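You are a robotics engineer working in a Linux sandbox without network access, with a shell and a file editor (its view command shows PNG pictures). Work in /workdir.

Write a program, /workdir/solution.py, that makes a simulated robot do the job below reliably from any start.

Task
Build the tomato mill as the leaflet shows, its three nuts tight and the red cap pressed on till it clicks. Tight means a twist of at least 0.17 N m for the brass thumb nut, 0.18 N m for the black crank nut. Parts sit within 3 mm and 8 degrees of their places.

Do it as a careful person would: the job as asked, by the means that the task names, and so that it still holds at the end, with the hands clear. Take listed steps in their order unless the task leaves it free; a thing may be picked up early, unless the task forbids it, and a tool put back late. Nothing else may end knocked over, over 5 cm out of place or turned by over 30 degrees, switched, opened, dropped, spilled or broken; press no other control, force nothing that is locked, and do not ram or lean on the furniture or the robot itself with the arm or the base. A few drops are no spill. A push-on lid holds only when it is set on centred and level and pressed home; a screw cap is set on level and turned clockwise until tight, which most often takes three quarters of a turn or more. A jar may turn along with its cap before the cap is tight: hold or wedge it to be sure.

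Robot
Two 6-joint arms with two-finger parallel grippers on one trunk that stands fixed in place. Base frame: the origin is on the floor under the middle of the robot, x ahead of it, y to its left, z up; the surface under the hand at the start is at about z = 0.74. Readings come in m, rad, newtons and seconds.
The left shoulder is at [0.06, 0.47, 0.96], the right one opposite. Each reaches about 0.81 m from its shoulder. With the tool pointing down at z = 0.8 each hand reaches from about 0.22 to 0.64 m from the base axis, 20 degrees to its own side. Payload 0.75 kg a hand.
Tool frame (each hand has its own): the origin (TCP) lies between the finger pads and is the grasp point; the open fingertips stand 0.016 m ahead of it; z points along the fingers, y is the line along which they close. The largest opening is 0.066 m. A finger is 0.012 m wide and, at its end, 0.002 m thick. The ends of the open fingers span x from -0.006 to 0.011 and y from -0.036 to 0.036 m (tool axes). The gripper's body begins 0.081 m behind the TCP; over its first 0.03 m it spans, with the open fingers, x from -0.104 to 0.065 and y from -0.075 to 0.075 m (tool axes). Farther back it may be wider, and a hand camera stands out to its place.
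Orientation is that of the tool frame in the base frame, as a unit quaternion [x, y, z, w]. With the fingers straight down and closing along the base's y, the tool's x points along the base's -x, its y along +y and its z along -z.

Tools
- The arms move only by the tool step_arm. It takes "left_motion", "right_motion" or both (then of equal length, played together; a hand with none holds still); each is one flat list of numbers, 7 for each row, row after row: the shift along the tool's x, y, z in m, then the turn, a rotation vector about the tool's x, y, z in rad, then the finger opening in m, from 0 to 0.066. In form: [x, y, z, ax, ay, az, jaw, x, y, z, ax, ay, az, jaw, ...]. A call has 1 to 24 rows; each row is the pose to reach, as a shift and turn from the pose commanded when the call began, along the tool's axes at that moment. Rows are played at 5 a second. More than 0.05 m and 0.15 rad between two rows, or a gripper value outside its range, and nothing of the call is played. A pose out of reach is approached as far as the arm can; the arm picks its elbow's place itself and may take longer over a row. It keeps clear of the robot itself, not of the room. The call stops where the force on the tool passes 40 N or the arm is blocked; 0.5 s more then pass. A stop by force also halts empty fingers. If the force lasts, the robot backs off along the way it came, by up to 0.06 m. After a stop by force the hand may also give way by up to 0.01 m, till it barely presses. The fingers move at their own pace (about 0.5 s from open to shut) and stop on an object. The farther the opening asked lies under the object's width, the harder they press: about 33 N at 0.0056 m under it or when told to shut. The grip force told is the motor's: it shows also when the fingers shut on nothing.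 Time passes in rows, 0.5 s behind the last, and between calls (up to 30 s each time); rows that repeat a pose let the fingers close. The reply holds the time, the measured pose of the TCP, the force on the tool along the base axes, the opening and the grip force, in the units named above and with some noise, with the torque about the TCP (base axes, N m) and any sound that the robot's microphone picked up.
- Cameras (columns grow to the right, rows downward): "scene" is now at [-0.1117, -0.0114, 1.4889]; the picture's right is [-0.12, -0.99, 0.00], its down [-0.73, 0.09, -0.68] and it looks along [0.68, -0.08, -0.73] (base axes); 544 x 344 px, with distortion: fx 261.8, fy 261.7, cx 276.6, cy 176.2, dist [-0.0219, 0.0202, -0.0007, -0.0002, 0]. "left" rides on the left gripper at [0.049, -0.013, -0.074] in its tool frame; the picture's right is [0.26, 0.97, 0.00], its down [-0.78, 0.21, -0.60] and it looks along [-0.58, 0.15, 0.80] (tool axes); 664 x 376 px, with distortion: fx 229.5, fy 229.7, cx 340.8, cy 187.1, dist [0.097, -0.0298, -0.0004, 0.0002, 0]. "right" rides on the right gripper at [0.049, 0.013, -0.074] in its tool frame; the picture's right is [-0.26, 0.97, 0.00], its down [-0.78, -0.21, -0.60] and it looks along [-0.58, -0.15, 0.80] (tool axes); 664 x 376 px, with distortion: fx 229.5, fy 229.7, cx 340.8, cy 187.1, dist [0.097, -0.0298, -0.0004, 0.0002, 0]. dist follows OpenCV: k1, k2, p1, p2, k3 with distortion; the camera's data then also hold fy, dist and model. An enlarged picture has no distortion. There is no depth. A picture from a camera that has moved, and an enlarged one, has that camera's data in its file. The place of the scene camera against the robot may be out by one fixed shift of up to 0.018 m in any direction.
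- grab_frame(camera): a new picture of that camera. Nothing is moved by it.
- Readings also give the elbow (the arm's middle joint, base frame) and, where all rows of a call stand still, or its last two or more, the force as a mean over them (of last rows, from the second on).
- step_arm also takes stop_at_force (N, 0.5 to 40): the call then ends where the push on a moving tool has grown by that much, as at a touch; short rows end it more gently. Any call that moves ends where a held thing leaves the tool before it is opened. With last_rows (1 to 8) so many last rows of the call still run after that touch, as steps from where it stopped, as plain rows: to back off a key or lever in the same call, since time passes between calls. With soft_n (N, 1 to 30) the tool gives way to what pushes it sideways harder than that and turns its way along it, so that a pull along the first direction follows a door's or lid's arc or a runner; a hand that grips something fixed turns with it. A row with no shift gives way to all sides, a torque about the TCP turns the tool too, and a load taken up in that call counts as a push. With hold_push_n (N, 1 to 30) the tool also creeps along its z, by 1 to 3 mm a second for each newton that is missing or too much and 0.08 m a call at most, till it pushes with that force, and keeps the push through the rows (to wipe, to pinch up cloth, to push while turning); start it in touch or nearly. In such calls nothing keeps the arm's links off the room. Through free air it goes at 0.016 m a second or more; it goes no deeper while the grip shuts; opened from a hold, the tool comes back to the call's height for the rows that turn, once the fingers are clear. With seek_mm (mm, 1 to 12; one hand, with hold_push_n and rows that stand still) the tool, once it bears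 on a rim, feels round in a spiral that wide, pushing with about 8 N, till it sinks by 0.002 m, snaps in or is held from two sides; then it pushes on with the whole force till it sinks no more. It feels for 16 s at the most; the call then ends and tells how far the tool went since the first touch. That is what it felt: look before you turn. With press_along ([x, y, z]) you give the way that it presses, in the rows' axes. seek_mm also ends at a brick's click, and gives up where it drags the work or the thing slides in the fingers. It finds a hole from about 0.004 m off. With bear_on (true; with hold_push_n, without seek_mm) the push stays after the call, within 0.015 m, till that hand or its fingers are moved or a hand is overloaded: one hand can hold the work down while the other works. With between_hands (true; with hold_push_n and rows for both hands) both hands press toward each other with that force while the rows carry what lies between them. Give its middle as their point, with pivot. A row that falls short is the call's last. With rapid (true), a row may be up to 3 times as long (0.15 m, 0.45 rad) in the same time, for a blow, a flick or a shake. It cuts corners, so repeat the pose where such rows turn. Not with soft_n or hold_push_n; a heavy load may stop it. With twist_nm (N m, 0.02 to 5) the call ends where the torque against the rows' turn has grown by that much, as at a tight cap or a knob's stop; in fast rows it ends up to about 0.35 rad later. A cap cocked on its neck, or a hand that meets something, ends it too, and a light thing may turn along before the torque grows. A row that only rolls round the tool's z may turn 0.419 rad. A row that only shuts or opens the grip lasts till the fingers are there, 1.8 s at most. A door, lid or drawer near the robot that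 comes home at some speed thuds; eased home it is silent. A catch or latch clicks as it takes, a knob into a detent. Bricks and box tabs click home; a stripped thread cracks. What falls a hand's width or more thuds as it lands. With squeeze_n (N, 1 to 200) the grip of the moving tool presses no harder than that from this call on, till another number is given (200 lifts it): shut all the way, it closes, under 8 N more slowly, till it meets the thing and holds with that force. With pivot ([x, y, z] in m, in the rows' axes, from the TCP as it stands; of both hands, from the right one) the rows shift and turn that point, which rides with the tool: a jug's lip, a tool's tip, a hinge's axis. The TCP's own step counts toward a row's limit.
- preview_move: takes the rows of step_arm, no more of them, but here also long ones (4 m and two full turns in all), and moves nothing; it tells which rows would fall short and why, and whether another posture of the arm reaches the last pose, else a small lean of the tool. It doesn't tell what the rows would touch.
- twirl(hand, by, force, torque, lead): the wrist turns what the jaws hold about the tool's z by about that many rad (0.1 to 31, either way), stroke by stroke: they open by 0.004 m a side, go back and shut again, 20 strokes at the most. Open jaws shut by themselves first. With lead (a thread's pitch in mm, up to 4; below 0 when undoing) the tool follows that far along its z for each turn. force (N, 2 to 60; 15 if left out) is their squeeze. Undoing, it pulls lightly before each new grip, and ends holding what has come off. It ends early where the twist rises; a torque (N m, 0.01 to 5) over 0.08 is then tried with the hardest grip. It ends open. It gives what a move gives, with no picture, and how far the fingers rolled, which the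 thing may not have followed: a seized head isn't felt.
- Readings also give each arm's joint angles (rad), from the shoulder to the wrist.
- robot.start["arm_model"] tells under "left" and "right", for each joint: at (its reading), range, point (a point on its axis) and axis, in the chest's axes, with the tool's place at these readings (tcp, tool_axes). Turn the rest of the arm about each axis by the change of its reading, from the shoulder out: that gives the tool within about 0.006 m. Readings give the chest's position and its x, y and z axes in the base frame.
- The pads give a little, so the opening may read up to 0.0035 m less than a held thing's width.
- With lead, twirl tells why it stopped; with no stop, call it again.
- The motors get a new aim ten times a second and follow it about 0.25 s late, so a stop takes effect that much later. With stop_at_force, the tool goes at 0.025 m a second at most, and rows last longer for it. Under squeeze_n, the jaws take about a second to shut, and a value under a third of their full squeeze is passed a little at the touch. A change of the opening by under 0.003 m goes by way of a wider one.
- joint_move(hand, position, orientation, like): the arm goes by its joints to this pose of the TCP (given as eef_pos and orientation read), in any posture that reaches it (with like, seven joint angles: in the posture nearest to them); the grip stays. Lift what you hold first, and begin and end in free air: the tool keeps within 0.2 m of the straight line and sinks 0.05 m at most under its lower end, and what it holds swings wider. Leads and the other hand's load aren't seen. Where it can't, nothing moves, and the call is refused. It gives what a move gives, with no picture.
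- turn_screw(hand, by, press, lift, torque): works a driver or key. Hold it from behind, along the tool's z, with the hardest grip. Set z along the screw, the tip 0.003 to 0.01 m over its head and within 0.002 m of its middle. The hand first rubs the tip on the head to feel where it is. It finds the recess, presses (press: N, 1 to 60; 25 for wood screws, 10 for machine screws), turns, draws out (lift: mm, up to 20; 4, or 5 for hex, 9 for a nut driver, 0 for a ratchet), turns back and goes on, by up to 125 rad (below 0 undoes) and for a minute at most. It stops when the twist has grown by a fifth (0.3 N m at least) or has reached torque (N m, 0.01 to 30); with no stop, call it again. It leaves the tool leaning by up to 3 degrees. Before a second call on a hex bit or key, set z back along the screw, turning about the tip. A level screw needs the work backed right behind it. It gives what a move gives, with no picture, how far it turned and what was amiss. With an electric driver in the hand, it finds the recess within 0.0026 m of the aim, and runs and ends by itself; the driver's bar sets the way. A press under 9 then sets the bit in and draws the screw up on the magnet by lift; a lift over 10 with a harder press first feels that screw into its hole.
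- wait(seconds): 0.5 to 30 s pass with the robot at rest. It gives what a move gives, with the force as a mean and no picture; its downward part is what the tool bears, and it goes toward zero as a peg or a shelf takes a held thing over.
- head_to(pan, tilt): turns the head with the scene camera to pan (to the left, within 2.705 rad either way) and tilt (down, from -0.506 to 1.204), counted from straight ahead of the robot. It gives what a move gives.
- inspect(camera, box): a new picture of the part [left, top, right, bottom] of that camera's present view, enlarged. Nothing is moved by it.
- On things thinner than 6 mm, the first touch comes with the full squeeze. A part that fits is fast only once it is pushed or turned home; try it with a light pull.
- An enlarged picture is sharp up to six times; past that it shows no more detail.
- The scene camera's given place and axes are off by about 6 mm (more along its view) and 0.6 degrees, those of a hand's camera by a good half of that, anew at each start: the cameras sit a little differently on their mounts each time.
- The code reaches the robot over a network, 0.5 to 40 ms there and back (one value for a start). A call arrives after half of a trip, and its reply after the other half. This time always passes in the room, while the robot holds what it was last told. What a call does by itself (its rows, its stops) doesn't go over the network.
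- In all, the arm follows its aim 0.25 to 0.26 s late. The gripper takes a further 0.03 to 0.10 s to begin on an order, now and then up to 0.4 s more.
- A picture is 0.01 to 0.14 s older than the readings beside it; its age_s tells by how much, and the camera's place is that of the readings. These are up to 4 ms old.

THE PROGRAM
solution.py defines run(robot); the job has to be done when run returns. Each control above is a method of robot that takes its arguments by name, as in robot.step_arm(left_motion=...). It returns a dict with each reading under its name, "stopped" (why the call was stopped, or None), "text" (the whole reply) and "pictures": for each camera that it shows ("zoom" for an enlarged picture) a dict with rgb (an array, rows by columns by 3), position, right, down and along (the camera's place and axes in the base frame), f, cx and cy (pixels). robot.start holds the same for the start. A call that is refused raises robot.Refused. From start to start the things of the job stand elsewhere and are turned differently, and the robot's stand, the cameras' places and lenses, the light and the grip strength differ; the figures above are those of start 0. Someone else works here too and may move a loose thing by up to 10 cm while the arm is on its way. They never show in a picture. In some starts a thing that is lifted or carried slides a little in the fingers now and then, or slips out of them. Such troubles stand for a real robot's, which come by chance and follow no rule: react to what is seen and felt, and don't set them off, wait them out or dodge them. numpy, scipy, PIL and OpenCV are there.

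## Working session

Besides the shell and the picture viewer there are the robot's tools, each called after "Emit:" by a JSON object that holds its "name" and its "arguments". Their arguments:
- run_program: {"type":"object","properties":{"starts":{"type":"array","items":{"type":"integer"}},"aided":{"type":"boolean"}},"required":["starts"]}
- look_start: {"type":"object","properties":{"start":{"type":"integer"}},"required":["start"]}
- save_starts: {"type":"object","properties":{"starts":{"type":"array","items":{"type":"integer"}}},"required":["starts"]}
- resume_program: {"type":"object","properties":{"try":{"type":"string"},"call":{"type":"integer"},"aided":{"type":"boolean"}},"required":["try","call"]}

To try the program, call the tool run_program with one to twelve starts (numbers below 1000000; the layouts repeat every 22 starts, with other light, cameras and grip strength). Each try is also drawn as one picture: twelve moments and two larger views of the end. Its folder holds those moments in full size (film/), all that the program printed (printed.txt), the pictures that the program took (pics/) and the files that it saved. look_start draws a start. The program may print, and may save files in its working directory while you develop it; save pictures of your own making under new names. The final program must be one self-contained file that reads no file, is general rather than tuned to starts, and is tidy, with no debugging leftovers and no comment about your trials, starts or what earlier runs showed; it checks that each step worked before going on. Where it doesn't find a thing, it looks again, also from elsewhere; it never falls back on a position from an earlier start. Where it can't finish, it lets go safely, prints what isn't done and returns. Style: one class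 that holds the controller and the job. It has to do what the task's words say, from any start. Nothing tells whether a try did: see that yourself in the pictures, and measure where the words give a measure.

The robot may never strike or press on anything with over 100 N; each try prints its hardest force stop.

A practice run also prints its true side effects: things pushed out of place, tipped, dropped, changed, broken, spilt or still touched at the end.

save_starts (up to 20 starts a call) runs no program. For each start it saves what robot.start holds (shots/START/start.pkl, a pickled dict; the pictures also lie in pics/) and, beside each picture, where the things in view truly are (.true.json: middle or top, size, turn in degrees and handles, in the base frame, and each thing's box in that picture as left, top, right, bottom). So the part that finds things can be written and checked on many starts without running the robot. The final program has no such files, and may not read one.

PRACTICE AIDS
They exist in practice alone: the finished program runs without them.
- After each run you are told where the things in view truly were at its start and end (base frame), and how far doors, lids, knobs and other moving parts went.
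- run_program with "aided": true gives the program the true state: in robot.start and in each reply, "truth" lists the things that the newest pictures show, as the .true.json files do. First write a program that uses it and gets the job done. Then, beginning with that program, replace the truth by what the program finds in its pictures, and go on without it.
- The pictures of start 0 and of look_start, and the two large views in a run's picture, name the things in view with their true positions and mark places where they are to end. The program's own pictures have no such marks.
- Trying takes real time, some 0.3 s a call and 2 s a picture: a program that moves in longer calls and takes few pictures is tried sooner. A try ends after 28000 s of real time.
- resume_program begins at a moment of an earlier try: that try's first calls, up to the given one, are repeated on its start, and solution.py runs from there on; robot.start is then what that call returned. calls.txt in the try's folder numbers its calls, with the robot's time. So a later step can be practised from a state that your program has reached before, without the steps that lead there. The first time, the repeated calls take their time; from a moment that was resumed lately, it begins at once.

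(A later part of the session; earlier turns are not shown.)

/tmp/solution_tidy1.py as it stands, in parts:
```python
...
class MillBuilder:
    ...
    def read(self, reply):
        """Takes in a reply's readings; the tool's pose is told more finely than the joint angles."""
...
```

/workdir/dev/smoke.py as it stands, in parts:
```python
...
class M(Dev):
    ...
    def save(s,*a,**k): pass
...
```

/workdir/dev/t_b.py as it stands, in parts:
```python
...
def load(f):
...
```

Emit:
{"name": "run_program", "arguments": {"starts": [90,92,93,95,98,99,101,105,106,109,104,108]}}

```text
start 90: the program ran to its end; ended at 1532 s after 1108 calls; force stops 0; side effects: none; picture: runs/038_start90/film.png
truly, at the start (base frame, m): tomato mill stand middle [0.456, -0.065, 0.819], turned 93.0 degrees; sauce bowl middle [0.356, 0.148, 0.766], turned -85.0 degrees; mill hopper middle [0.392, -0.422, 0.773], turned -92.0 degrees; sieve disc middle [0.439, 0.392, 0.75], turned -43.0 degrees; mill rotor middle [0.485, 0.138, 0.786], turned -2.0 degrees; mill bridge middle [0.29, -0.119, 0.745], turned -94.0 degrees; mill crank middle [0.599, -0.132, 0.767], turned -47.0 degrees; wooden grip middle [0.659, 0.223, 0.758], turned -171.0 degrees; brass thumb nut middle [0.344, 0.01, 0.746], turned 158.0 degrees; brass thumb nut middle [0.582, -0.057, 0.746], turned 125.0 degrees; black crank nut middle [0.618, -0.366, 0.747], turned 16.0 degrees; tomato mill leaflet middle [0.763, -0.112, 0.873], turned -88.0 degrees
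truly, at the end (base frame, m): tomato mill stand middle [0.371, -0.046, 0.819], turned 84.0 degrees; sauce bowl middle [0.371, -0.048, 0.78], turned -127.0 degrees; mill hopper middle [0.372, -0.046, 0.845], turned 84.0 degrees; sieve disc middle [0.372, -0.047, 0.825], turned -30.0 degrees; mill rotor middle [0.372, -0.046, 0.865], turned -97.0 degrees; mill bridge middle [0.372, -0.046, 0.883], turned -96.0 degrees; mill crank middle [0.375, -0.015, 0.917], turned 84.0 degrees; wooden grip middle [0.378, 0.015, 0.916], turned 157.0 degrees; brass thumb nut middle [0.381, 0.047, 0.894], turned -63.0 degrees; brass thumb nut middle [0.362, -0.14, 0.894], turned 168.0 degrees; black crank nut middle [0.372, -0.044, 0.907], turned 122.0 degrees; red grip cap middle [0.378, 0.016, 0.942], turned -166.0 degrees
Trouble: the left arm was stopped: stopped in row 11 (left hand): the held thing left the tool; the commanded pose is now the measured one
The mill is built.

start 92: the program ran to its end; ended at 1490 s after 1072 calls; force stops 0; side effects: none; picture: runs/038_start92/film.png
truly, at the start (base frame, m): tomato mill stand middle [0.468, -0.053, 0.819], turned -82.0 degrees; sauce bowl middle [0.516, 0.176, 0.766], turned 171.0 degrees; mill hopper middle [0.378, -0.345, 0.773], turned -88.0 degrees; sieve disc middle [0.588, 0.361, 0.75], turned 174.0 degrees; mill rotor middle [0.337, 0.377, 0.786], turned -117.0 degrees; mill bridge middle [0.301, 0.034, 0.745], turned -93.0 degrees; mill crank middle [0.587, -0.201, 0.767], turned -106.0 degrees; wooden grip middle [0.343, -0.113, 0.758], turned 158.0 degrees; brass thumb nut middle [0.307, 0.239, 0.746], turned 26.0 degrees; brass thumb nut middle [0.634, -0.332, 0.746], turned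 -25.0 degrees; black crank nut middle [0.554, -0.355, 0.747], turned -107.0 degrees; red grip cap middle [0.595, -0.042, 0.747], turned -173.0 degrees; tomato mill leaflet middle [0.734, 0.048, 0.873], turned -94.0 degrees
truly, at the end (base frame, m): tomato mill stand middle [0.369, -0.033, 0.819], turned -84.0 degrees; sauce bowl middle [0.37, -0.034, 0.78], turned 129.0 degrees; mill hopper middle [0.37, -0.033, 0.845], turned 96.0 degrees; sieve disc middle [0.371, -0.034, 0.825], turned 129.0 degrees; mill rotor middle [0.37, -0.032, 0.865], turned 89.0 degrees; mill bridge middle [0.37, -0.032, 0.883], turned -84.0 degrees; mill crank middle [0.367, -0.002, 0.917], turned 95.0 degrees; wooden grip middle [0.364, 0.028, 0.916], turned 111.0 degrees; brass thumb nut middle [0.36, 0.06, 0.894], turned 143.0 degrees; brass thumb nut middle [0.379, -0.127, 0.894], turned 135.0 degrees; black crank nut middle [0.37, -0.031, 0.907], turned -52.0 degrees; red grip cap middle [0.364, 0.029, 0.942], turned -156.0 degrees
Trouble: the right arm cannot reach [ 0.375 -0.033  0.958]
The mill is built.

start 93: the program ran to its end; ended at 1190 s after 738 calls; force stops 0; side effects: none; picture: runs/038_start93/film.png
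truly, at the start (base frame, m): tomato mill stand middle [0.468, 0.038, 0.819], turned 89.0 degrees; sauce bowl middle [0.381, 0.278, 0.766], turned 117.0 degrees; mill hopper middle [0.348, -0.214, 0.773], turned 85.0 degrees; sieve disc middle [0.476, 0.492, 0.75], turned 41.0 degrees; mill rotor middle [0.563, 0.303, 0.786], turned -8.0 degrees; mill bridge middle [0.312, 0.017, 0.745], turned -63.0 degrees; mill crank middle [0.489, -0.335, 0.767], turned 36.0 degrees; wooden grip middle [0.571, -0.173, 0.758], turned 29.0 degrees; brass thumb nut middle [0.369, 0.44, 0.746], turned 53.0 degrees; brass thumb nut middle [0.68, -0.264, 0.746], turned -131.0 degrees; black crank nut middle [0.513, -0.163, 0.747], turned 114.0 degrees; red grip cap middle [0.599, -0.062, 0.747], turned -156.0 degrees
truly, at the end (base frame, m): tomato mill stand middle [0.468, 0.038, 0.819], turned 89.0 degrees; sauce bowl middle [0.381, 0.278, 0.766], turned 117.0 degrees; mill hopper middle [0.348, -0.214, 0.773], turned 85.0 degrees; sieve disc middle [0.476, 0.492, 0.75], turned 41.0 degrees; mill rotor middle [0.563, 0.303, 0.786], turned -8.0 degrees; mill bridge middle [0.312, 0.017, 0.745], turned -63.0 degrees; mill crank middle [0.489, -0.335, 0.767], turned 36.0 degrees; wooden grip middle [0.571, -0.173, 0.758], turned 29.0 degrees; brass thumb nut middle [0.369, 0.44, 0.746], turned 53.0 degrees; brass thumb nut middle [0.68, -0.264, 0.746], turned -131.0 degrees; black crank nut middle [0.513, -0.163, 0.747], turned 114.0 degrees; red grip cap middle [0.459, -0.491, 0.749], turned 45.0 degrees
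Trouble: the cap does not stay upright
Trouble: the cap does not stay upright
Trouble: the cap does not stay upright
Trouble: the cap does not stay upright
Trouble: the cap does not stay upright
Giving up: the cap does not stay upright
Not done: bowl, hopper, sieve, rotor, bridge, first brass nut, second brass nut, crank, black nut, grip, cap, last turn of the crank

start 95: the program ran to its end; ended at 1614 s after 1150 calls; force stops 0; side effects: none; picture: runs/038_start95/film.png
truly, at the start (base frame, m): tomato mill stand middle [0.475, -0.126, 0.819], turned 0.0 degrees; sauce bowl middle [0.312, 0.204, 0.766], turned -10.0 degrees; mill hopper middle [0.31, -0.468, 0.773], turned -78.0 degrees; sieve disc middle [0.462, 0.257, 0.75], turned 26.0 degrees; mill rotor middle [0.456, 0.044, 0.786], turned 138.0 degrees; mill bridge middle [0.254, -0.093, 0.745], turned -104.0 degrees; mill crank middle [0.48, -0.264, 0.767], turned -154.0 degrees; wooden grip middle [0.55, 0.076, 0.758], turned 39.0 degrees; brass thumb nut middle [0.58, 0.124, 0.746], turned 92.0 degrees; brass thumb nut middle [0.382, -0.24, 0.746], turned 56.0 degrees; black crank nut middle [0.575, -0.562, 0.747], turned -78.0 degrees; red grip cap middle [0.446, -0.508, 0.747], turned -84.0 degrees; tomato mill leaflet middle [0.75, -0.078, 0.873], turned -84.0 degrees
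truly, at the end (base frame, m): tomato mill stand middle [0.354, -0.062, 0.819], turned -21.0 degrees; sauce bowl middle [0.354, -0.063, 0.78], turned -154.0 degrees; mill hopper middle [0.355, -0.061, 0.845], turned 159.0 degrees; sieve disc middle [0.356, -0.062, 0.825], turned -66.0 degrees; mill rotor middle [0.354, -0.063, 0.865], turned 64.0 degrees; mill bridge middle [0.354, -0.063, 0.883], turned 159.0 degrees; mill crank middle [0.326, -0.051, 0.917], turned 156.0 degrees; wooden grip middle [0.3, -0.04, 0.916], turned 13.0 degrees; brass thumb nut middle [0.266, -0.028, 0.894], turned 167.0 degrees; brass thumb nut middle [0.441, -0.096, 0.894], turned -178.0 degrees; black crank nut middle [0.353, -0.062, 0.907], turned 14.0 degrees; red grip cap middle [0.298, -0.039, 0.942], turned -4.0 degrees
Trouble: the rotor is not where it was
Trouble: the right arm was stopped: stopped in row 9 (right hand): the held thing left the tool; the commanded pose is now the measured one
The mill is built.

start 98: the program ran to its end; ended at 1450 s after 1092 calls; force stops 0; side effects: none; picture: runs/038_start98/film.png
truly, at the start (base frame, m): tomato mill stand middle [0.433, -0.099, 0.819], turned -11.0 degrees; sauce bowl middle [0.296, 0.184, 0.766], turned 179.0 degrees; mill hopper middle [0.293, -0.389, 0.773], turned 59.0 degrees; sieve disc middle [0.417, 0.382, 0.75], turned -50.0 degrees; mill rotor middle [0.636, 0.268, 0.786], turned 14.0 degrees; mill bridge middle [0.272, -0.018, 0.745], turned -87.0 degrees; mill crank middle [0.552, -0.313, 0.767], turned -117.0 degrees; wooden grip middle [0.239, -0.181, 0.758], turned -33.0 degrees; brass thumb nut middle [0.566, 0.038, 0.746], turned -118.0 degrees; brass thumb nut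 middle [0.58, -0.474, 0.746], turned 146.0 degrees; black crank nut middle [0.566, -0.219, 0.747], turned 49.0 degrees; red grip cap middle [0.5, -0.302, 0.747], turned -9.0 degrees
truly, at the end (base frame, m): tomato mill stand middle [0.35, -0.055, 0.819], turned -31.0 degrees; sauce bowl middle [0.351, -0.057, 0.78], turned -156.0 degrees; mill hopper middle [0.351, -0.056, 0.845], turned -31.0 degrees; sieve disc middle [0.352, -0.057, 0.825], turned -29.0 degrees; mill rotor middle [0.351, -0.056, 0.865], turned -36.0 degrees; mill bridge middle [0.351, -0.056, 0.883], turned -32.0 degrees; mill crank middle [0.325, -0.04, 0.917], turned 147.0 degrees; wooden grip middle [0.3, -0.023, 0.916], turned 143.0 degrees; brass thumb nut middle [0.27, -0.007, 0.894], turned -69.0 degrees; brass thumb nut middle [0.431, -0.104, 0.894], turned -87.0 degrees; black crank nut middle [0.349, -0.055, 0.907], turned 95.0 degrees; red grip cap middle [0.299, -0.023, 0.942], turned 40.0 degrees
Trouble: the first brass nut is not where it was
The mill is built.

start 99: the program ran to its end; ended at 1732 s after 1269 calls; force stops 0; side effects: none; picture: runs/038_start99/film.png
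truly, at the start (base frame, m): tomato mill stand middle [0.423, -0.202, 0.819], turned 179.0 degrees; sauce bowl middle [0.413, 0.067, 0.766], turned 97.0 degrees; mill hopper middle [0.297, -0.408, 0.773], turned 56.0 degrees; sieve disc middle [0.362, 0.268, 0.75], turned 141.0 degrees; mill rotor middle [0.566, 0.017, 0.786], turned -175.0 degrees; mill bridge middle [0.278, -0.146, 0.745], turned -90.0 degrees; mill crank middle [0.603, -0.094, 0.767], turned -108.0 degrees; wooden grip middle [0.465, -0.293, 0.758], turned -95.0 degrees; brass thumb nut middle [0.263, 0.071, 0.746], turned -61.0 degrees; brass thumb nut middle [0.399, -0.098, 0.746], turned -44.0 degrees; black crank nut middle [0.41, -0.58, 0.747], turned 97.0 degrees; red grip cap middle [0.519, -0.479, 0.747], turned 124.0 degrees
truly, at the end (base frame, m): tomato mill stand middle [0.39, -0.133, 0.819], turned 155.0 degrees; sauce bowl middle [0.391, -0.132, 0.78], turned 95.0 degrees; mill hopper middle [0.391, -0.133, 0.845], turned -25.0 degrees; sieve disc middle [0.391, -0.134, 0.825], turned 107.0 degrees; mill rotor middle [0.39, -0.133, 0.865], turned 146.0 degrees; mill bridge middle [0.39, -0.133, 0.883], turned 156.0 degrees; mill crank middle [0.363, -0.12, 0.917], turned 152.0 degrees; wooden grip middle [0.337, -0.105, 0.916], turned -60.0 degrees; brass thumb nut middle [0.304, -0.093, 0.894], turned 108.0 degrees; brass thumb nut middle [0.475, -0.173, 0.894], turned 84.0 degrees; black crank nut middle [0.388, -0.133, 0.907], turned -161.0 degrees; red grip cap middle [0.336, -0.105, 0.942], turned -133.0 degrees
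Trouble: the left arm was stopped: stopped in row 7 (left hand): the held thing left the tool; the commanded pose is now the measured one
The mill is built.

start 101: the program ran to its end; ended at 1462 s after 1091 calls; force stops 0; side effects: none; picture: runs/038_start101/film.png
truly, at the start (base frame, m): tomato mill stand middle [0.525, 0.263, 0.819], turned -150.0 degrees; sauce bowl middle [0.312, 0.247, 0.766], turned 101.0 degrees; mill hopper middle [0.394, -0.245, 0.773], turned -60.0 degrees; sieve disc middle [0.488, 0.478, 0.75], turned 82.0 degrees; mill rotor middle [0.559, 0.053, 0.786], turned 99.0 degrees; mill bridge middle [0.286, 0.023, 0.745], turned -76.0 degrees; mill crank middle [0.635, -0.102, 0.767], turned -78.0 degrees; wooden grip middle [0.332, 0.359, 0.758], turned 101.0 degrees; brass thumb nut middle [0.286, 0.439, 0.746], turned -41.0 degrees; brass thumb nut middle [0.397, -0.437, 0.746], turned -31.0 degrees; black crank nut middle [0.574, -0.28, 0.747], turned -16.0 degrees; red grip cap middle [0.614, -0.191, 0.747], turned 0.0 degrees
truly, at the end (base frame, m): tomato mill stand middle [0.325, -0.001, 0.819], turned -129.0 degrees; sauce bowl middle [0.326, -0.003, 0.78], turned 21.0 degrees; mill hopper middle [0.326, -0.001, 0.845], turned -129.0 degrees; sieve disc middle [0.325, -0.002, 0.825], turned 20.0 degrees; mill rotor middle [0.325, -0.002, 0.865], turned 137.0 degrees; mill bridge middle [0.325, -0.002, 0.883], turned -130.0 degrees; mill crank middle [0.344, 0.021, 0.918], turned 50.0 degrees; wooden grip middle [0.362, 0.044, 0.917], turned -22.0 degrees; brass thumb nut middle [0.385, 0.072, 0.894], turned 46.0 degrees; brass thumb nut middle [0.266, -0.074, 0.894], turned 168.0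 degrees; black crank nut middle [0.326, -0.001, 0.907], turned 48.0 degrees; red grip cap middle [0.363, 0.044, 0.943], turned 49.0 degrees
Trouble: the second brass nut is not where it was
The mill is built.

start 105: the program ran to its end; ended at 1539 s after 1094 calls; force stops 0; side effects: none; picture: runs/038_start105/film.png
truly, at the start (base frame, m): tomato mill stand middle [0.461, -0.057, 0.819], turned -88.0 degrees; sauce bowl middle [0.438, 0.168, 0.766], turned -84.0 degrees; mill hopper middle [0.406, -0.516, 0.773], turned -89.0 degrees; sieve disc middle [0.598, 0.273, 0.75], turned -9.0 degrees; mill rotor middle [0.355, 0.362, 0.786], turned -116.0 degrees; mill bridge middle [0.353, -0.127, 0.745], turned 94.0 degrees; mill crank middle [0.597, -0.147, 0.767], turned 37.0 degrees; wooden grip middle [0.573, 0.06, 0.758], turned -173.0 degrees; brass thumb nut middle [0.496, 0.312, 0.746], turned -103.0 degrees; brass thumb nut middle [0.56, 0.157, 0.746], turned 40.0 degrees; black crank nut middle [0.579, -0.351, 0.747], turned -108.0 degrees; red grip cap middle [0.592, -0.042, 0.747], turned 12.0 degrees
truly, at the end (base frame, m): tomato mill stand middle [0.372, -0.036, 0.819], turned -90.0 degrees; sauce bowl middle [0.372, -0.036, 0.78], turned -69.0 degrees; mill hopper middle [0.373, -0.036, 0.845], turned 90.0 degrees; sieve disc middle [0.372, -0.037, 0.825], turned -40.0 degrees; mill rotor middle [0.372, -0.035, 0.865], turned 86.0 degrees; mill bridge middle [0.372, -0.036, 0.883], turned 91.0 degrees; mill crank middle [0.372, -0.006, 0.918], turned 89.0 degrees; wooden grip middle [0.372, 0.024, 0.916], turned 170.0 degrees; brass thumb nut middle [0.372, 0.058, 0.894], turned -13.0 degrees; brass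 thumb nut middle [0.373, -0.13, 0.894], turned 158.0 degrees; black crank nut middle [0.372, -0.034, 0.907], turned -30.0 degrees; red grip cap middle [0.373, 0.025, 0.942], turned 128.0 degrees
The mill is built.

start 106: the program ran to its end; ended at 1465 s after 1052 calls; force stops 0; side effects: none; picture: runs/038_start106/film.png
truly, at the start (base frame, m): tomato mill stand middle [0.398, 0.05, 0.819], turned -90.0 degrees; sauce bowl middle [0.282, 0.274, 0.766], turned -172.0 degrees; mill hopper middle [0.328, -0.293, 0.773], turned 112.0 degrees; sieve disc middle [0.301, 0.473, 0.75], turned -121.0 degrees; mill rotor middle [0.463, 0.29, 0.786], turned -88.0 degrees; mill bridge middle [0.26, 0.035, 0.745], turned -100.0 degrees; mill crank middle [0.572, -0.314, 0.767], turned -70.0 degrees; wooden grip middle [0.499, 0.045, 0.758], turned 159.0 degrees; brass thumb nut middle [0.549, 0.252, 0.746], turned 0.0 degrees; brass thumb nut middle [0.492, -0.337, 0.746], turned -158.0 degrees; black crank nut middle [0.532, -0.034, 0.747], turned -3.0 degrees; red grip cap middle [0.513, -0.149, 0.747], turned 146.0 degrees; tomato mill leaflet middle [0.713, -0.068, 0.873], turned -92.0 degrees
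truly, at the end (base frame, m): tomato mill stand middle [0.373, -0.031, 0.819], turned -90.0 degrees; sauce bowl middle [0.373, -0.032, 0.78], turned 116.0 degrees; mill hopper middle [0.373, -0.03, 0.845], turned -90.0 degrees; sieve disc middle [0.373, -0.031, 0.825], turned -87.0 degrees; mill rotor middle [0.373, -0.03, 0.865], turned -93.0 degrees; mill bridge middle [0.373, -0.031, 0.883], turned -90.0 degrees; mill crank middle [0.373, 0.0, 0.918], turned 89.0 degrees; wooden grip middle [0.373, 0.029, 0.916], turned -175.0 degrees; brass thumb nut middle [0.373, 0.063, 0.894], turned 142.0 degrees; brass thumb nut middle [0.373, -0.125, 0.894], turned -6.0 degrees; black crank nut middle [0.373, -0.029, 0.907], turned -26.0 degrees; red grip cap middle [0.373, 0.03, 0.942], turned 146.0 degrees
The mill is built.

start 109: the program ran to its end; ended at 1680 s after 1222 calls; force stops 0; side effects: none; picture: runs/038_start109/film.png
truly, at the start (base frame, m): tomato mill stand middle [0.518, 0.115, 0.819], turned 160.0 degrees; sauce bowl middle [0.293, 0.393, 0.766], turned -91.0 degrees; mill hopper middle [0.301, -0.125, 0.773], turned -84.0 degrees; sieve disc middle [0.601, 0.46, 0.75], turned 138.0 degrees; mill rotor middle [0.275, 0.572, 0.786], turned 37.0 degrees; mill bridge middle [0.274, 0.211, 0.745], turned 61.0 degrees; mill crank middle [0.492, -0.086, 0.767], turned -135.0 degrees; wooden grip middle [0.347, 0.054, 0.758], turned -97.0 degrees; brass thumb nut middle [0.462, 0.295, 0.746], turned 121.0 degrees; brass thumb nut middle [0.385, -0.274, 0.746], turned 24.0 degrees; black crank nut middle [0.563, -0.04, 0.747], turned -99.0 degrees; red grip cap middle [0.245, 0.043, 0.747], turned -151.0 degrees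; tomato mill leaflet middle [0.761, 0.073, 0.873], turned -89.0 degrees
truly, at the end (base frame, m): tomato mill stand middle [0.376, -0.031, 0.819], turned 104.0 degrees; sauce bowl middle [0.375, -0.03, 0.78], turned -176.0 degrees; mill hopper middle [0.377, -0.03, 0.845], turned 104.0 degrees; sieve disc middle [0.377, -0.031, 0.825], turned 82.0 degrees; mill rotor middle [0.377, -0.031, 0.865], turned -171.0 degrees; mill bridge middle [0.377, -0.031, 0.883], turned -76.0 degrees; mill crank middle [0.37, -0.002, 0.918], turned 103.0 degrees; wooden grip middle [0.363, 0.027, 0.917], turned -78.0 degrees; brass thumb nut middle [0.353, 0.06, 0.894], turned -148.0 degrees; brass thumb nut middle [0.4, -0.122, 0.894], turned 100.0 degrees; black crank nut middle [0.377, -0.03, 0.907], turned 120.0 degrees; red grip cap middle [0.363, 0.027, 0.943], turned 134.0 degrees
The mill is built.

start 104: the program ran to its end; ended at 1553 s after 1178 calls; force stops 0; side effects: none; picture: runs/038_start104/film.png
truly, at the start (base frame, m): tomato mill stand middle [0.392, 0.028, 0.819], turned -89.0 degrees; sauce bowl middle [0.284, 0.292, 0.766], turned 91.0 degrees; mill hopper middle [0.302, -0.27, 0.773], turned -86.0 degrees; sieve disc middle [0.49, 0.418, 0.75], turned 92.0 degrees; mill rotor middle [0.488, 0.26, 0.786], turned -59.0 degrees; mill bridge middle [0.24, 0.101, 0.745], turned -101.0 degrees; mill crank middle [0.475, -0.398, 0.767], turned -100.0 degrees; wooden grip middle [0.5, -0.119, 0.758], turned -24.0 degrees; brass thumb nut middle [0.345, 0.385, 0.746], turned -74.0 degrees; brass thumb nut middle [0.586, 0.102, 0.746], turned 120.0 degrees; black crank nut middle [0.558, -0.046, 0.747], turned -136.0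 degrees; red grip cap middle [0.43, -0.205, 0.747], turned 107.0 degrees
truly, at the end (base frame, m): tomato mill stand middle [0.343, 0.045, 0.819], turned -118.0 degrees; sauce bowl middle [0.344, 0.045, 0.78], turned 4.0 degrees; mill hopper middle [0.343, 0.046, 0.845], turned -118.0 degrees; sieve disc middle [0.344, 0.046, 0.825], turned 49.0 degrees; mill rotor middle [0.343, 0.046, 0.865], turned -32.0 degrees; mill bridge middle [0.342, 0.046, 0.883], turned -118.0 degrees; mill crank middle [0.328, 0.019, 0.917], turned -119.0 degrees; wooden grip middle [0.314, -0.007, 0.916], turned -16.0 degrees; brass thumb nut middle [0.387, 0.128, 0.894], turned 25.0 degrees; brass thumb nut middle [0.298, -0.038, 0.894], turned -55.0 degrees; black crank nut middle [0.342, 0.044, 0.907], turned -153.0 degrees; red grip cap middle [0.313, -0.008, 0.942], turned 119.0 degrees
Trouble: the black nut is not where it was
The mill is built.

start 108: the program ran to its end; ended at 1472 s after 1112 calls; force stops 0; side effects: none; picture: runs/038_start108/film.png
truly, at the start (base frame, m): tomato mill stand middle [0.424, -0.191, 0.819], turned 5.0 degrees; sauce bowl middle [0.369, 0.032, 0.766], turned -96.0 degrees; mill hopper middle [0.306, -0.521, 0.773], turned -6.0 degrees; sieve disc middle [0.464, 0.335, 0.75], turned -174.0 degrees; mill rotor middle [0.533, -0.014, 0.786], turned 118.0 degrees; mill bridge middle [0.242, 0.048, 0.745], turned 88.0 degrees; mill crank middle [0.382, -0.345, 0.767], turned 133.0 degrees; wooden grip middle [0.344, 0.291, 0.758], turned -143.0 degrees; brass thumb nut middle [0.27, 0.252, 0.746], turned -84.0 degrees; brass thumb nut middle [0.416, -0.068, 0.746], turned 145.0 degrees; black crank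 nut middle [0.511, -0.382, 0.747], turned 47.0 degrees; red grip cap middle [0.558, -0.432, 0.747], turned -55.0 degrees; tomato mill leaflet middle [0.747, -0.153, 0.873], turned -90.0 degrees
truly, at the end (base frame, m): tomato mill stand middle [0.354, -0.079, 0.819], turned -30.0 degrees; sauce bowl middle [0.355, -0.081, 0.78], turned -73.0 degrees; mill hopper middle [0.355, -0.079, 0.845], turned -30.0 degrees; sieve disc middle [0.356, -0.08, 0.825], turned -155.0 degrees; mill rotor middle [0.355, -0.079, 0.865], turned 150.0 degrees; mill bridge middle [0.355, -0.079, 0.883], turned -30.0 degrees; mill crank middle [0.329, -0.062, 0.917], turned 149.0 degrees; wooden grip middle [0.304, -0.047, 0.916], turned -93.0 degrees; brass thumb nut middle [0.273, -0.032, 0.894], turned 25.0 degrees; brass thumb nut middle [0.435, -0.126, 0.894], turned -92.0 degrees; black crank nut middle [0.354, -0.077, 0.907], turned 115.0 degrees; red grip cap middle [0.303, -0.046, 0.942], turned 6.0 degrees
The mill is built.
```

```bash
cd /workdir; ls runs/038_start93; ls runs/038_start93/pics | wc -l; sed -n 60,110p runs/038_start93/calls.txt | cut -c1-150; ls runs/038_start93/pics | grep png | head -60 | tr '\n' ' '
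```

```text
calls.txt
film
film.png
pics
printed.txt
solution.py
402
60 90.6 s step_arm
61 91.4 s joint_move
62 96.0 s step_arm
63 97.3 s step_arm
64 98.7 s step_arm
65 100.0 s step_arm
66 101.4 s step_arm
67 102.7 s step_arm
68 108.0 s inspect
69 108.2 s inspect
70 108.5 s inspect
71 108.7 s inspect
72 110.6 s step_arm
73 113.9 s step_arm
74 114.7 s joint_move
75 114.7 s inspect
76 122.4 s step_arm
77 127.8 s step_arm
78 130.4 s step_arm
79 131.1 s joint_move
80 131.1 s inspect
81 131.4 s inspect
82 133.5 s step_arm
83 133.5 s inspect
84 134.9 s step_arm
85 136.9 s step_arm
86 137.8 s step_arm
87 140.4 s step_arm
88 140.4 s inspect
89 146.2 s step_arm
90 150.7 s step_arm
91 151.5 s joint_move
92 151.5 s inspect
93 154.5 s step_arm
94 155.6 s step_arm
95 156.6 s step_arm
96 159.3 s step_arm
97 159.4 s inspect
98 160.5 s step_arm
99 165.8 s step_arm
100 167.2 s step_arm
101 167.9 s joint_move
102 168.0 s inspect
103 171.1 s step_arm
104 176.5 s step_arm
105 177.8 s step_arm
106 178.6 s joint_move
107 178.6 s inspect
108 178.8 s inspect
109 181.0 s step_arm
110 181.0 s inspect
000_left.png 000_right.png 000_scene.png 007_zoom.png 008_zoom.png 009_zoom.png 010_zoom.png 014_zoom.png 017_zoom.png 021_zoom.png 025_zoom.png 028_zoom.png 032_zoom.png 036_zoom.png 049_zoom.png 053_zoom.png 056_zoom.png 060_zoom.png 063_zoom.png 067_zoom.png 071_zoom.png 082_zoom.png 084_zoom.png 085_zoom.png 086_zoom.png 091_zoom.png 098_zoom.png 099_zoom.png 101_zoom.png 107_zoom.png 112_zoom.png 118_zoom.png 124_zoom.png 130_zoom.png 131_zoom.png 133_zoom.png 139_zoom.png 143_zoom.png 149_zoom.png 153_zoom.png 158_zoom.png 159_zoom.png 161_zoom.png 167_zoom.png 171_zoom.png 177_zoom.png 181_zoom.png 187_zoom.png 188_zoom.png 190_zoom.png 195_zoom.png 200_zoom.png 205_zoom.png 209_zoom.png 215_zoom.png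 216_zoom.png 218_zoom.png 224_zoom.png 228_zoom.png 233_zoom.png 
```

View /workdir/runs/038_start93/film.png

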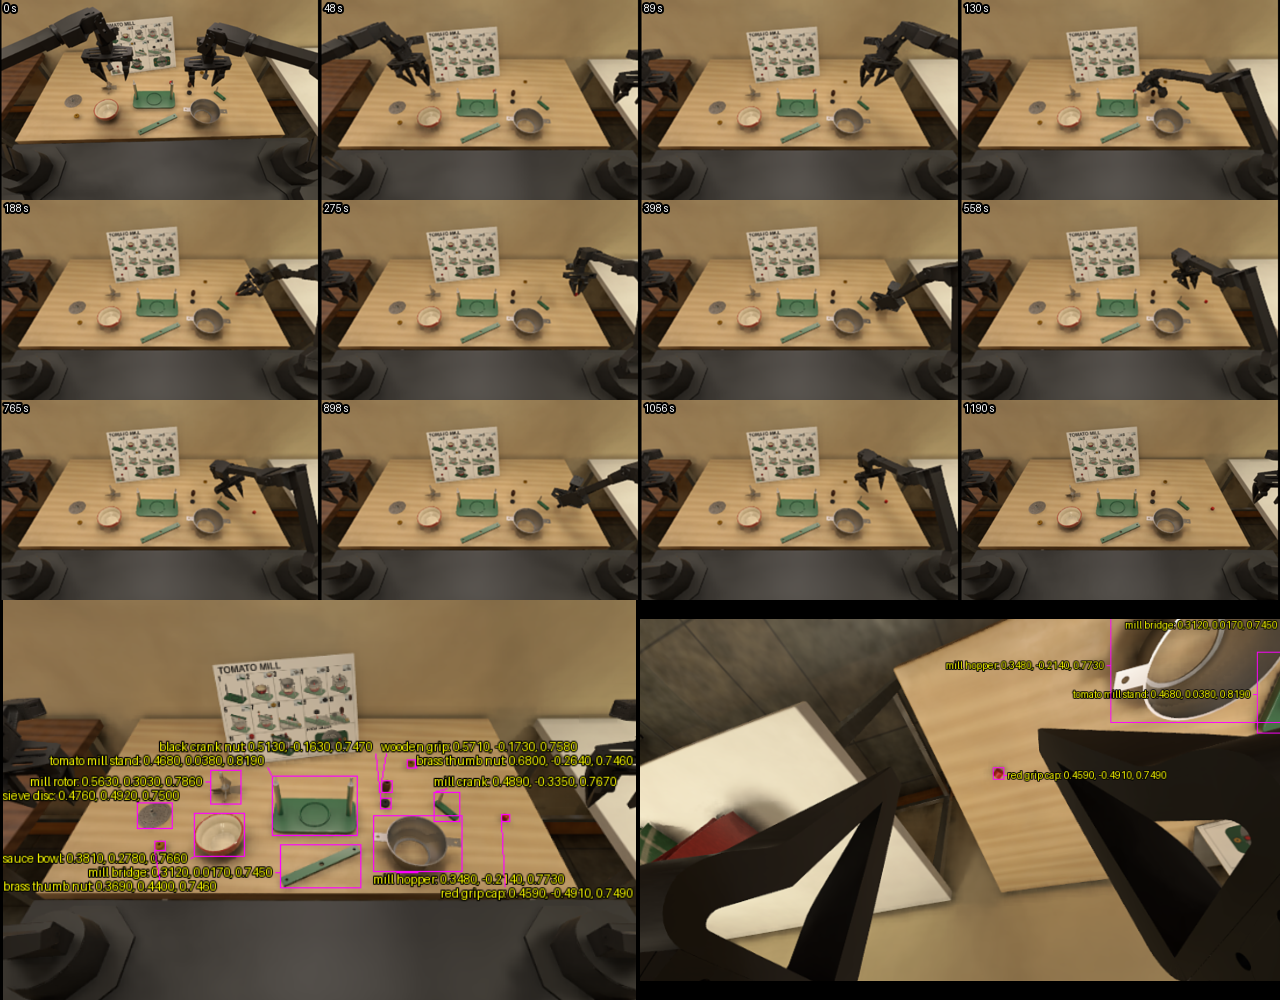

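```bash
cd /workdir; python - <<'EOF'
from PIL import Image, ImageDraw
import glob,json
fs=sorted(glob.glob('runs/038_start93/pics/*_zoom.png'))
sel=['091','098','101','107','124','130','149','153','158','177','181','187','205','209','215','233']
W=Image.new('RGB',(4*330,4*220))
for i,s in enumerate(sel):
    im=Image.open('runs/038_start93/pics/%s_zoom.png'%s).convert('RGB'); w,h=im.size
    im=im.crop((w//2-h*3//4,0,w//2+h*3//4,h)).resize((330,220)); ImageDraw.Draw(im).text((3,3),s,fill='yellow'); W.paste(im,(i%4*330,i//4*220))
W.save('/tmp/m93.png'); print(open('runs/038_start93/pics/091_zoom.json').read())
EOF
```

```text
{"position": [0.4669, -0.2011, 0.9099], "right": [-0.8036, 0.5597, -0.2022], "down": [0.1422, 0.5105, 0.848], "along": [0.5778, 0.6527, -0.4899], "f": 1278.4, "cx": 314.3, "cy": 447.5, "age_s": 0.02}
```

View /tmp/m93.png

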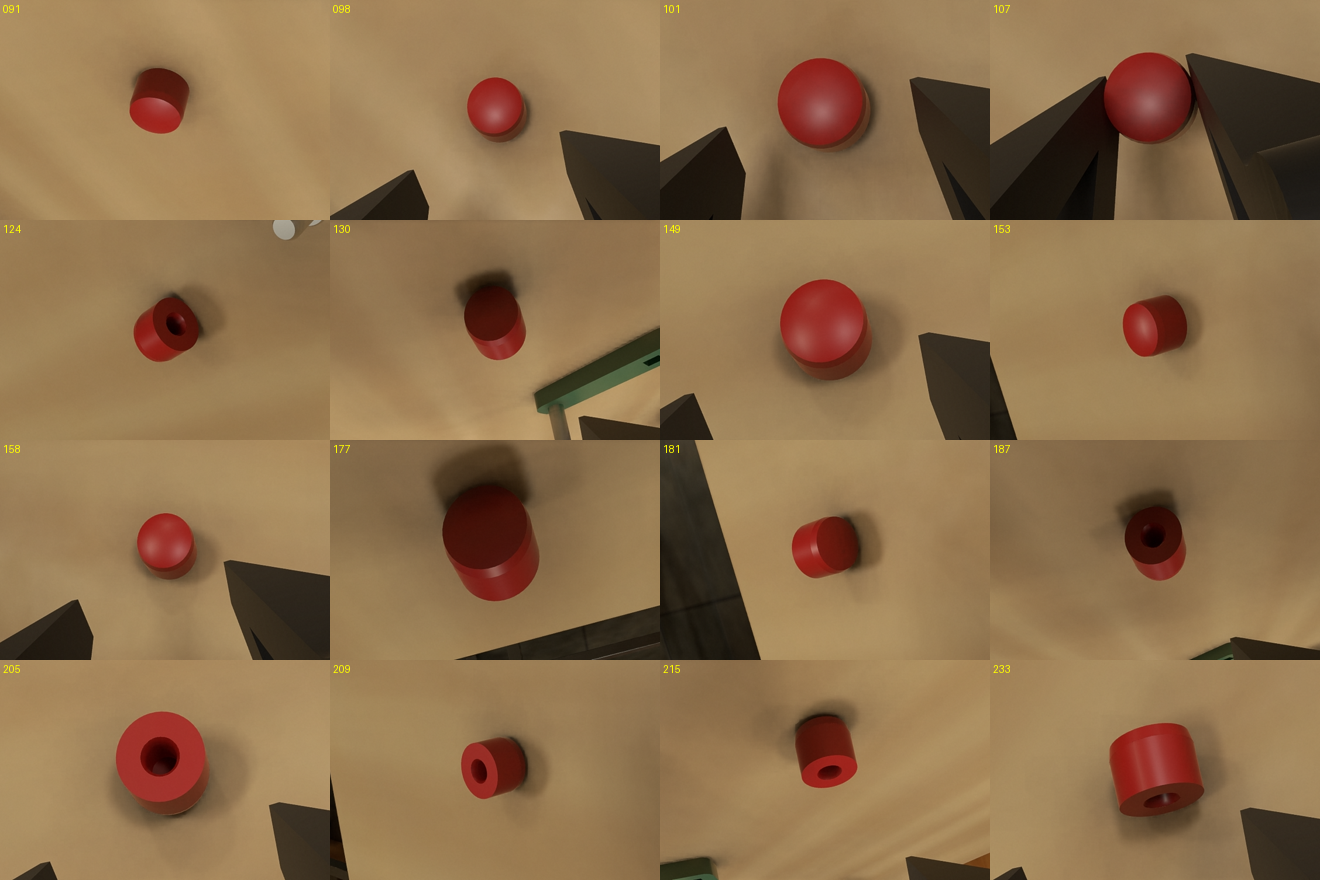

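```bash
cd /workdir; python - <<'EOF'
from PIL import Image, ImageDraw
import glob,json,re
calls=[l.split() for l in open('runs/038_start93/calls.txt')]
ins=[i for i,c in enumerate(calls) if c[-1]=='inspect']
fs=sorted(glob.glob('runs/038_start93/pics/*_zoom.png')); print(len(ins),len(fs))
sel=[f for i,f in zip(ins,fs) if calls[i-1][-1]=='joint_move' and i>70 and json.load(open(f[:-3]+'json'))['position'][2]>0.85 and json.load(open(f[:-3]+'json'))['position'][2]<1.1 and calls[i+1][-1]!='inspect']
def far(f):
    j=json.load(open(f[:-3]+'json')); return j['f']
sel=[f for f in sel if far(f)>1150]
print(len(sel),[f[-12:-9] for f in sel]); json.dump(sel,open('/tmp/sel93.json','w'))
W=Image.new('RGB',(7*190,(len(sel)+6)//7*190))
for i,f in enumerate(sel):
    im=Image.open(f).convert('RGB'); w,h=im.size
    im=im.crop((w//2-h//2,0,w//2+h//2,h)).resize((190,190)); ImageDraw.Draw(im).text((3,3),f[-12:-9],fill='yellow'); W.paste(im,(i%7*190,i//7*190))
W.save('/tmp/m93.png')
EOF
grep -h EXAMINED runs/03[1-7]*/log.txt | grep -E 'cap|nut|grip' | cut -c14-210 | head -30; for s in 78 82 86 72 81 67 75 80 85 66 69 74; do echo "== $s $(grep -c turn_crank runs/037_start$s/log.txt)"; grep -E 'SITS (rotor|crank|black)' runs/037_start$s/log.txt | cut -c14-100 | tr '\n' ';'; n=$(grep -n TIGHTEN runs/037_start$s/log.txt | tail -1 | cut -d: -f1); sed -n "$((n+1)),$((n+3))p" runs/037_start$s/log.txt | grep settle | cut -c14-100;  done
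```

```text
198 198
26 ['091', '124', '153', '181', '209', '238', '269', '296', '323', '350', '377', '408', '435', '461', '488', '514', '544', '571', '599', '626', '653', '684', '711', '736', '763', '789']
   EXAMINED second brass nut ['0.90/143 a0.68', '0.62/143 a0.44', '0.47/232 a0.29', '0.42/231 a0.26'] [-0.  0.  1.]
   EXAMINED first brass nut ['0.91/145 a0.71', '0.55/141 a0.38', '0.43/206 a0.28', '0.41/209 a0.26'] [ 0. -0.  1.]
   EXAMINED first brass nut ['0.82/137 a0.66', '0.58/143 a0.42', '0.43/215 a0.26', '0.51/218 a0.29'] [ 0. -0.  1.]
   EXAMINED second brass nut ['0.85/139 a0.66', '0.56/142 a0.45', '0.42/212 a0.29', '0.45/212 a0.27'] [ 0. -0.  1.]
   EXAMINED second brass nut ['0.95/141 a0.66', '0.64/142 a0.48', '0.46/216 a0.26', '0.51/217 a0.31'] [-0. -0.  1.]
   EXAMINED second brass nut ['0.86/134 a0.67', '0.55/141 a0.47', '0.45/211 a0.26', '0.45/211 a0.33'] [ 0. -0.  1.]
   EXAMINED second brass nut ['0.91/140 a0.73', '0.35/144 a0.28', '0.38/207 a0.29', '0.39/216 a0.28'] [-0.  0.  1.]
   EXAMINED second brass nut ['0.78/138 a0.67', '0.59/139 a0.48', '0.60/140 a0.45', '0.48/212 a0.29', '0.80/137 a0.67', '0.53/217 a0.32', '0.50/217 a0.32'] [0. 0. 1.]
   EXAMINED first brass nut ['0.81/137 a0.66', '0.65/139 a0.48', '0.39/217 a0.32', '0.42/211 a0.28', '0.82/135 a0.67', '0.44/211 a0.32', '0.62/139 a0.48'] [-0.  0.  1.]
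   EXAMINED second brass nut ['0.87/136 a0.68', '0.55/143 a0.44', '0.55/143 a0.44', '0.37/214 a0.28', '0.38/164 a0.15', '0.45/216 a0.26', '0.44/217 a0.29', '0.41/218 a0.26'] [ 0. -0.  1.]
== 78 1
 SITS rotor off [0.3 0.4 0.3] tilt 0.2 yaw -0.6; SITS crank off [-0.1 -0.3  0.1] tilt 1.9 yaw -0.5; SITS black nut off [0.5 1.5 0.3] tilt 0.6 yaw -10.2; settle 7 [ 0.4 -1.7  1.3 -0.3 -0.7  0. ]
== 82 0
 SITS rotor off [-0.1  0.2 -0.2] tilt 0.1 yaw -0.0; SITS crank off [0.  0.5 0.1] tilt 2.0 yaw 0.2; SITS black nut off [-0.3 -0.6 -0.1] tilt 0.6 yaw -12.8; settle 7 [ 3.8  0.8  1.5  0.3 -0.4 -0.4]
== 86 1
 SITS rotor off [ 0.1  0.1 -0.1] tilt 0.6 yaw 0.5; SITS crank off [-0.6 -0.2 -0.6] tilt 1.3 yaw -0.5; SITS black nut off [-0.8 -0.9  0.1] tilt 0.8 yaw 9.2; settle 1 [ 0.6 -0.1  1.1  0.  -0.  -0.3]
== 72 1
 SITS rotor off [ 0.3 -0.3 -0. ] tilt 0.6 yaw -0.3; SITS crank off [ 0.1 -0.4  0. ] tilt 2.2 yaw 0.5; SITS black nut off [-1.3  0.7 -0.4] tilt 1.6 yaw -41.3; settle 7 [6.4 3.5 1.3 0.1 0.2 1.1]
== 81 1
 SITS rotor off [-0.   0.1  0.1] tilt 0.4 yaw -0.3; SITS crank off [ 0.3  0.2 -0.1] tilt 2.1 yaw -0.8; SITS black nut off [-0.4  1.1 -0. ] tilt 0.5 yaw 15.8; settle 7 [-1.  -2.6  1.5  0.1 -0.2 -0.7]
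== 67 1
 SITS rotor off [ 0.6 -0.   0.2] tilt 0.3 yaw -0.2; SITS crank off [-0.1  0.1 -0.2] tilt 2.2 yaw -0.2; SITS black nut off [-1.8  0.7 -0.4] tilt 1.5 yaw -31.8; settle 7 [ 5.   3.6  0.6  0.3 -0.3  0.9]
== 75 1
 SITS rotor off [ 0.3  0.1 -0.1] tilt 0.3 yaw -0.9; SITS crank off [ 0.3 -0.3 -0. ] tilt 2.3 yaw -0.6; SITS black nut off [-0.7 -0.3 -0.3] tilt 0.7 yaw 31.9; settle 7 [ 3.6  2.   1.7 -0.1 -0.1  0.7]
== 80 1
 SITS rotor off [ 0.4 -0.5  0.3] tilt 0.1 yaw -0.1; SITS crank off [0.3 0.4 0.1] tilt 2.3 yaw -0.8; SITS black nut off [0.3 1.5 0. ] tilt 1.3 yaw -4.6; settle 7 [ 2.4 -0.3  0.8 -0.3 -0.5  0.2]
== 85 1
 SITS rotor off [-0.   0.1 -0.2] tilt 0.2 yaw -0.7; SITS crank off [-0.3 -0.7  0.2] tilt 2.2 yaw 1.7; SITS black nut off [-0.8 -0.6 -0.4] tilt 1.4 yaw -32.5; settle 7 [ 1.7  0.9  0.9  0.5 -0.3  0.1]
== 66 1
 SITS rotor off [-0.2  0.3 -0.2] tilt 0.4 yaw 0.6; SITS crank off [ 0.2 -0.   0.1] tilt 2.2 yaw 0.6; SITS black nut off [ 0.3  1.4 -0. ] tilt 0.6 yaw 39.9; settle 7 [ 2.2 -1.   1.1 -0.1 -0.   0.4]
== 69 1
 SITS rotor off [ 0.2 -0.3  0.2] tilt 0.3 yaw -0.1; SITS crank off [0.5 0.5 0. ] tilt 2.2 yaw 0.2; SITS black nut off [-0.8  0.1 -0.9] tilt 0.8 yaw -39.9; settle 7 [ 5.3  2.1  0.8  0.4 -0.3  1. ]
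== 74 1
 SITS rotor off [-0.2  0.1 -0.2] tilt 0.2 yaw -0.3; SITS crank off [-0.3 -0.6  0.2] tilt 2.3 yaw 0.6; SITS black nut off [-1.2  0.1  0.1] tilt 1.1 yaw 35.7; settle 7 [ 5.6  3.   0.5  0.2 -0.1  0.9]
```

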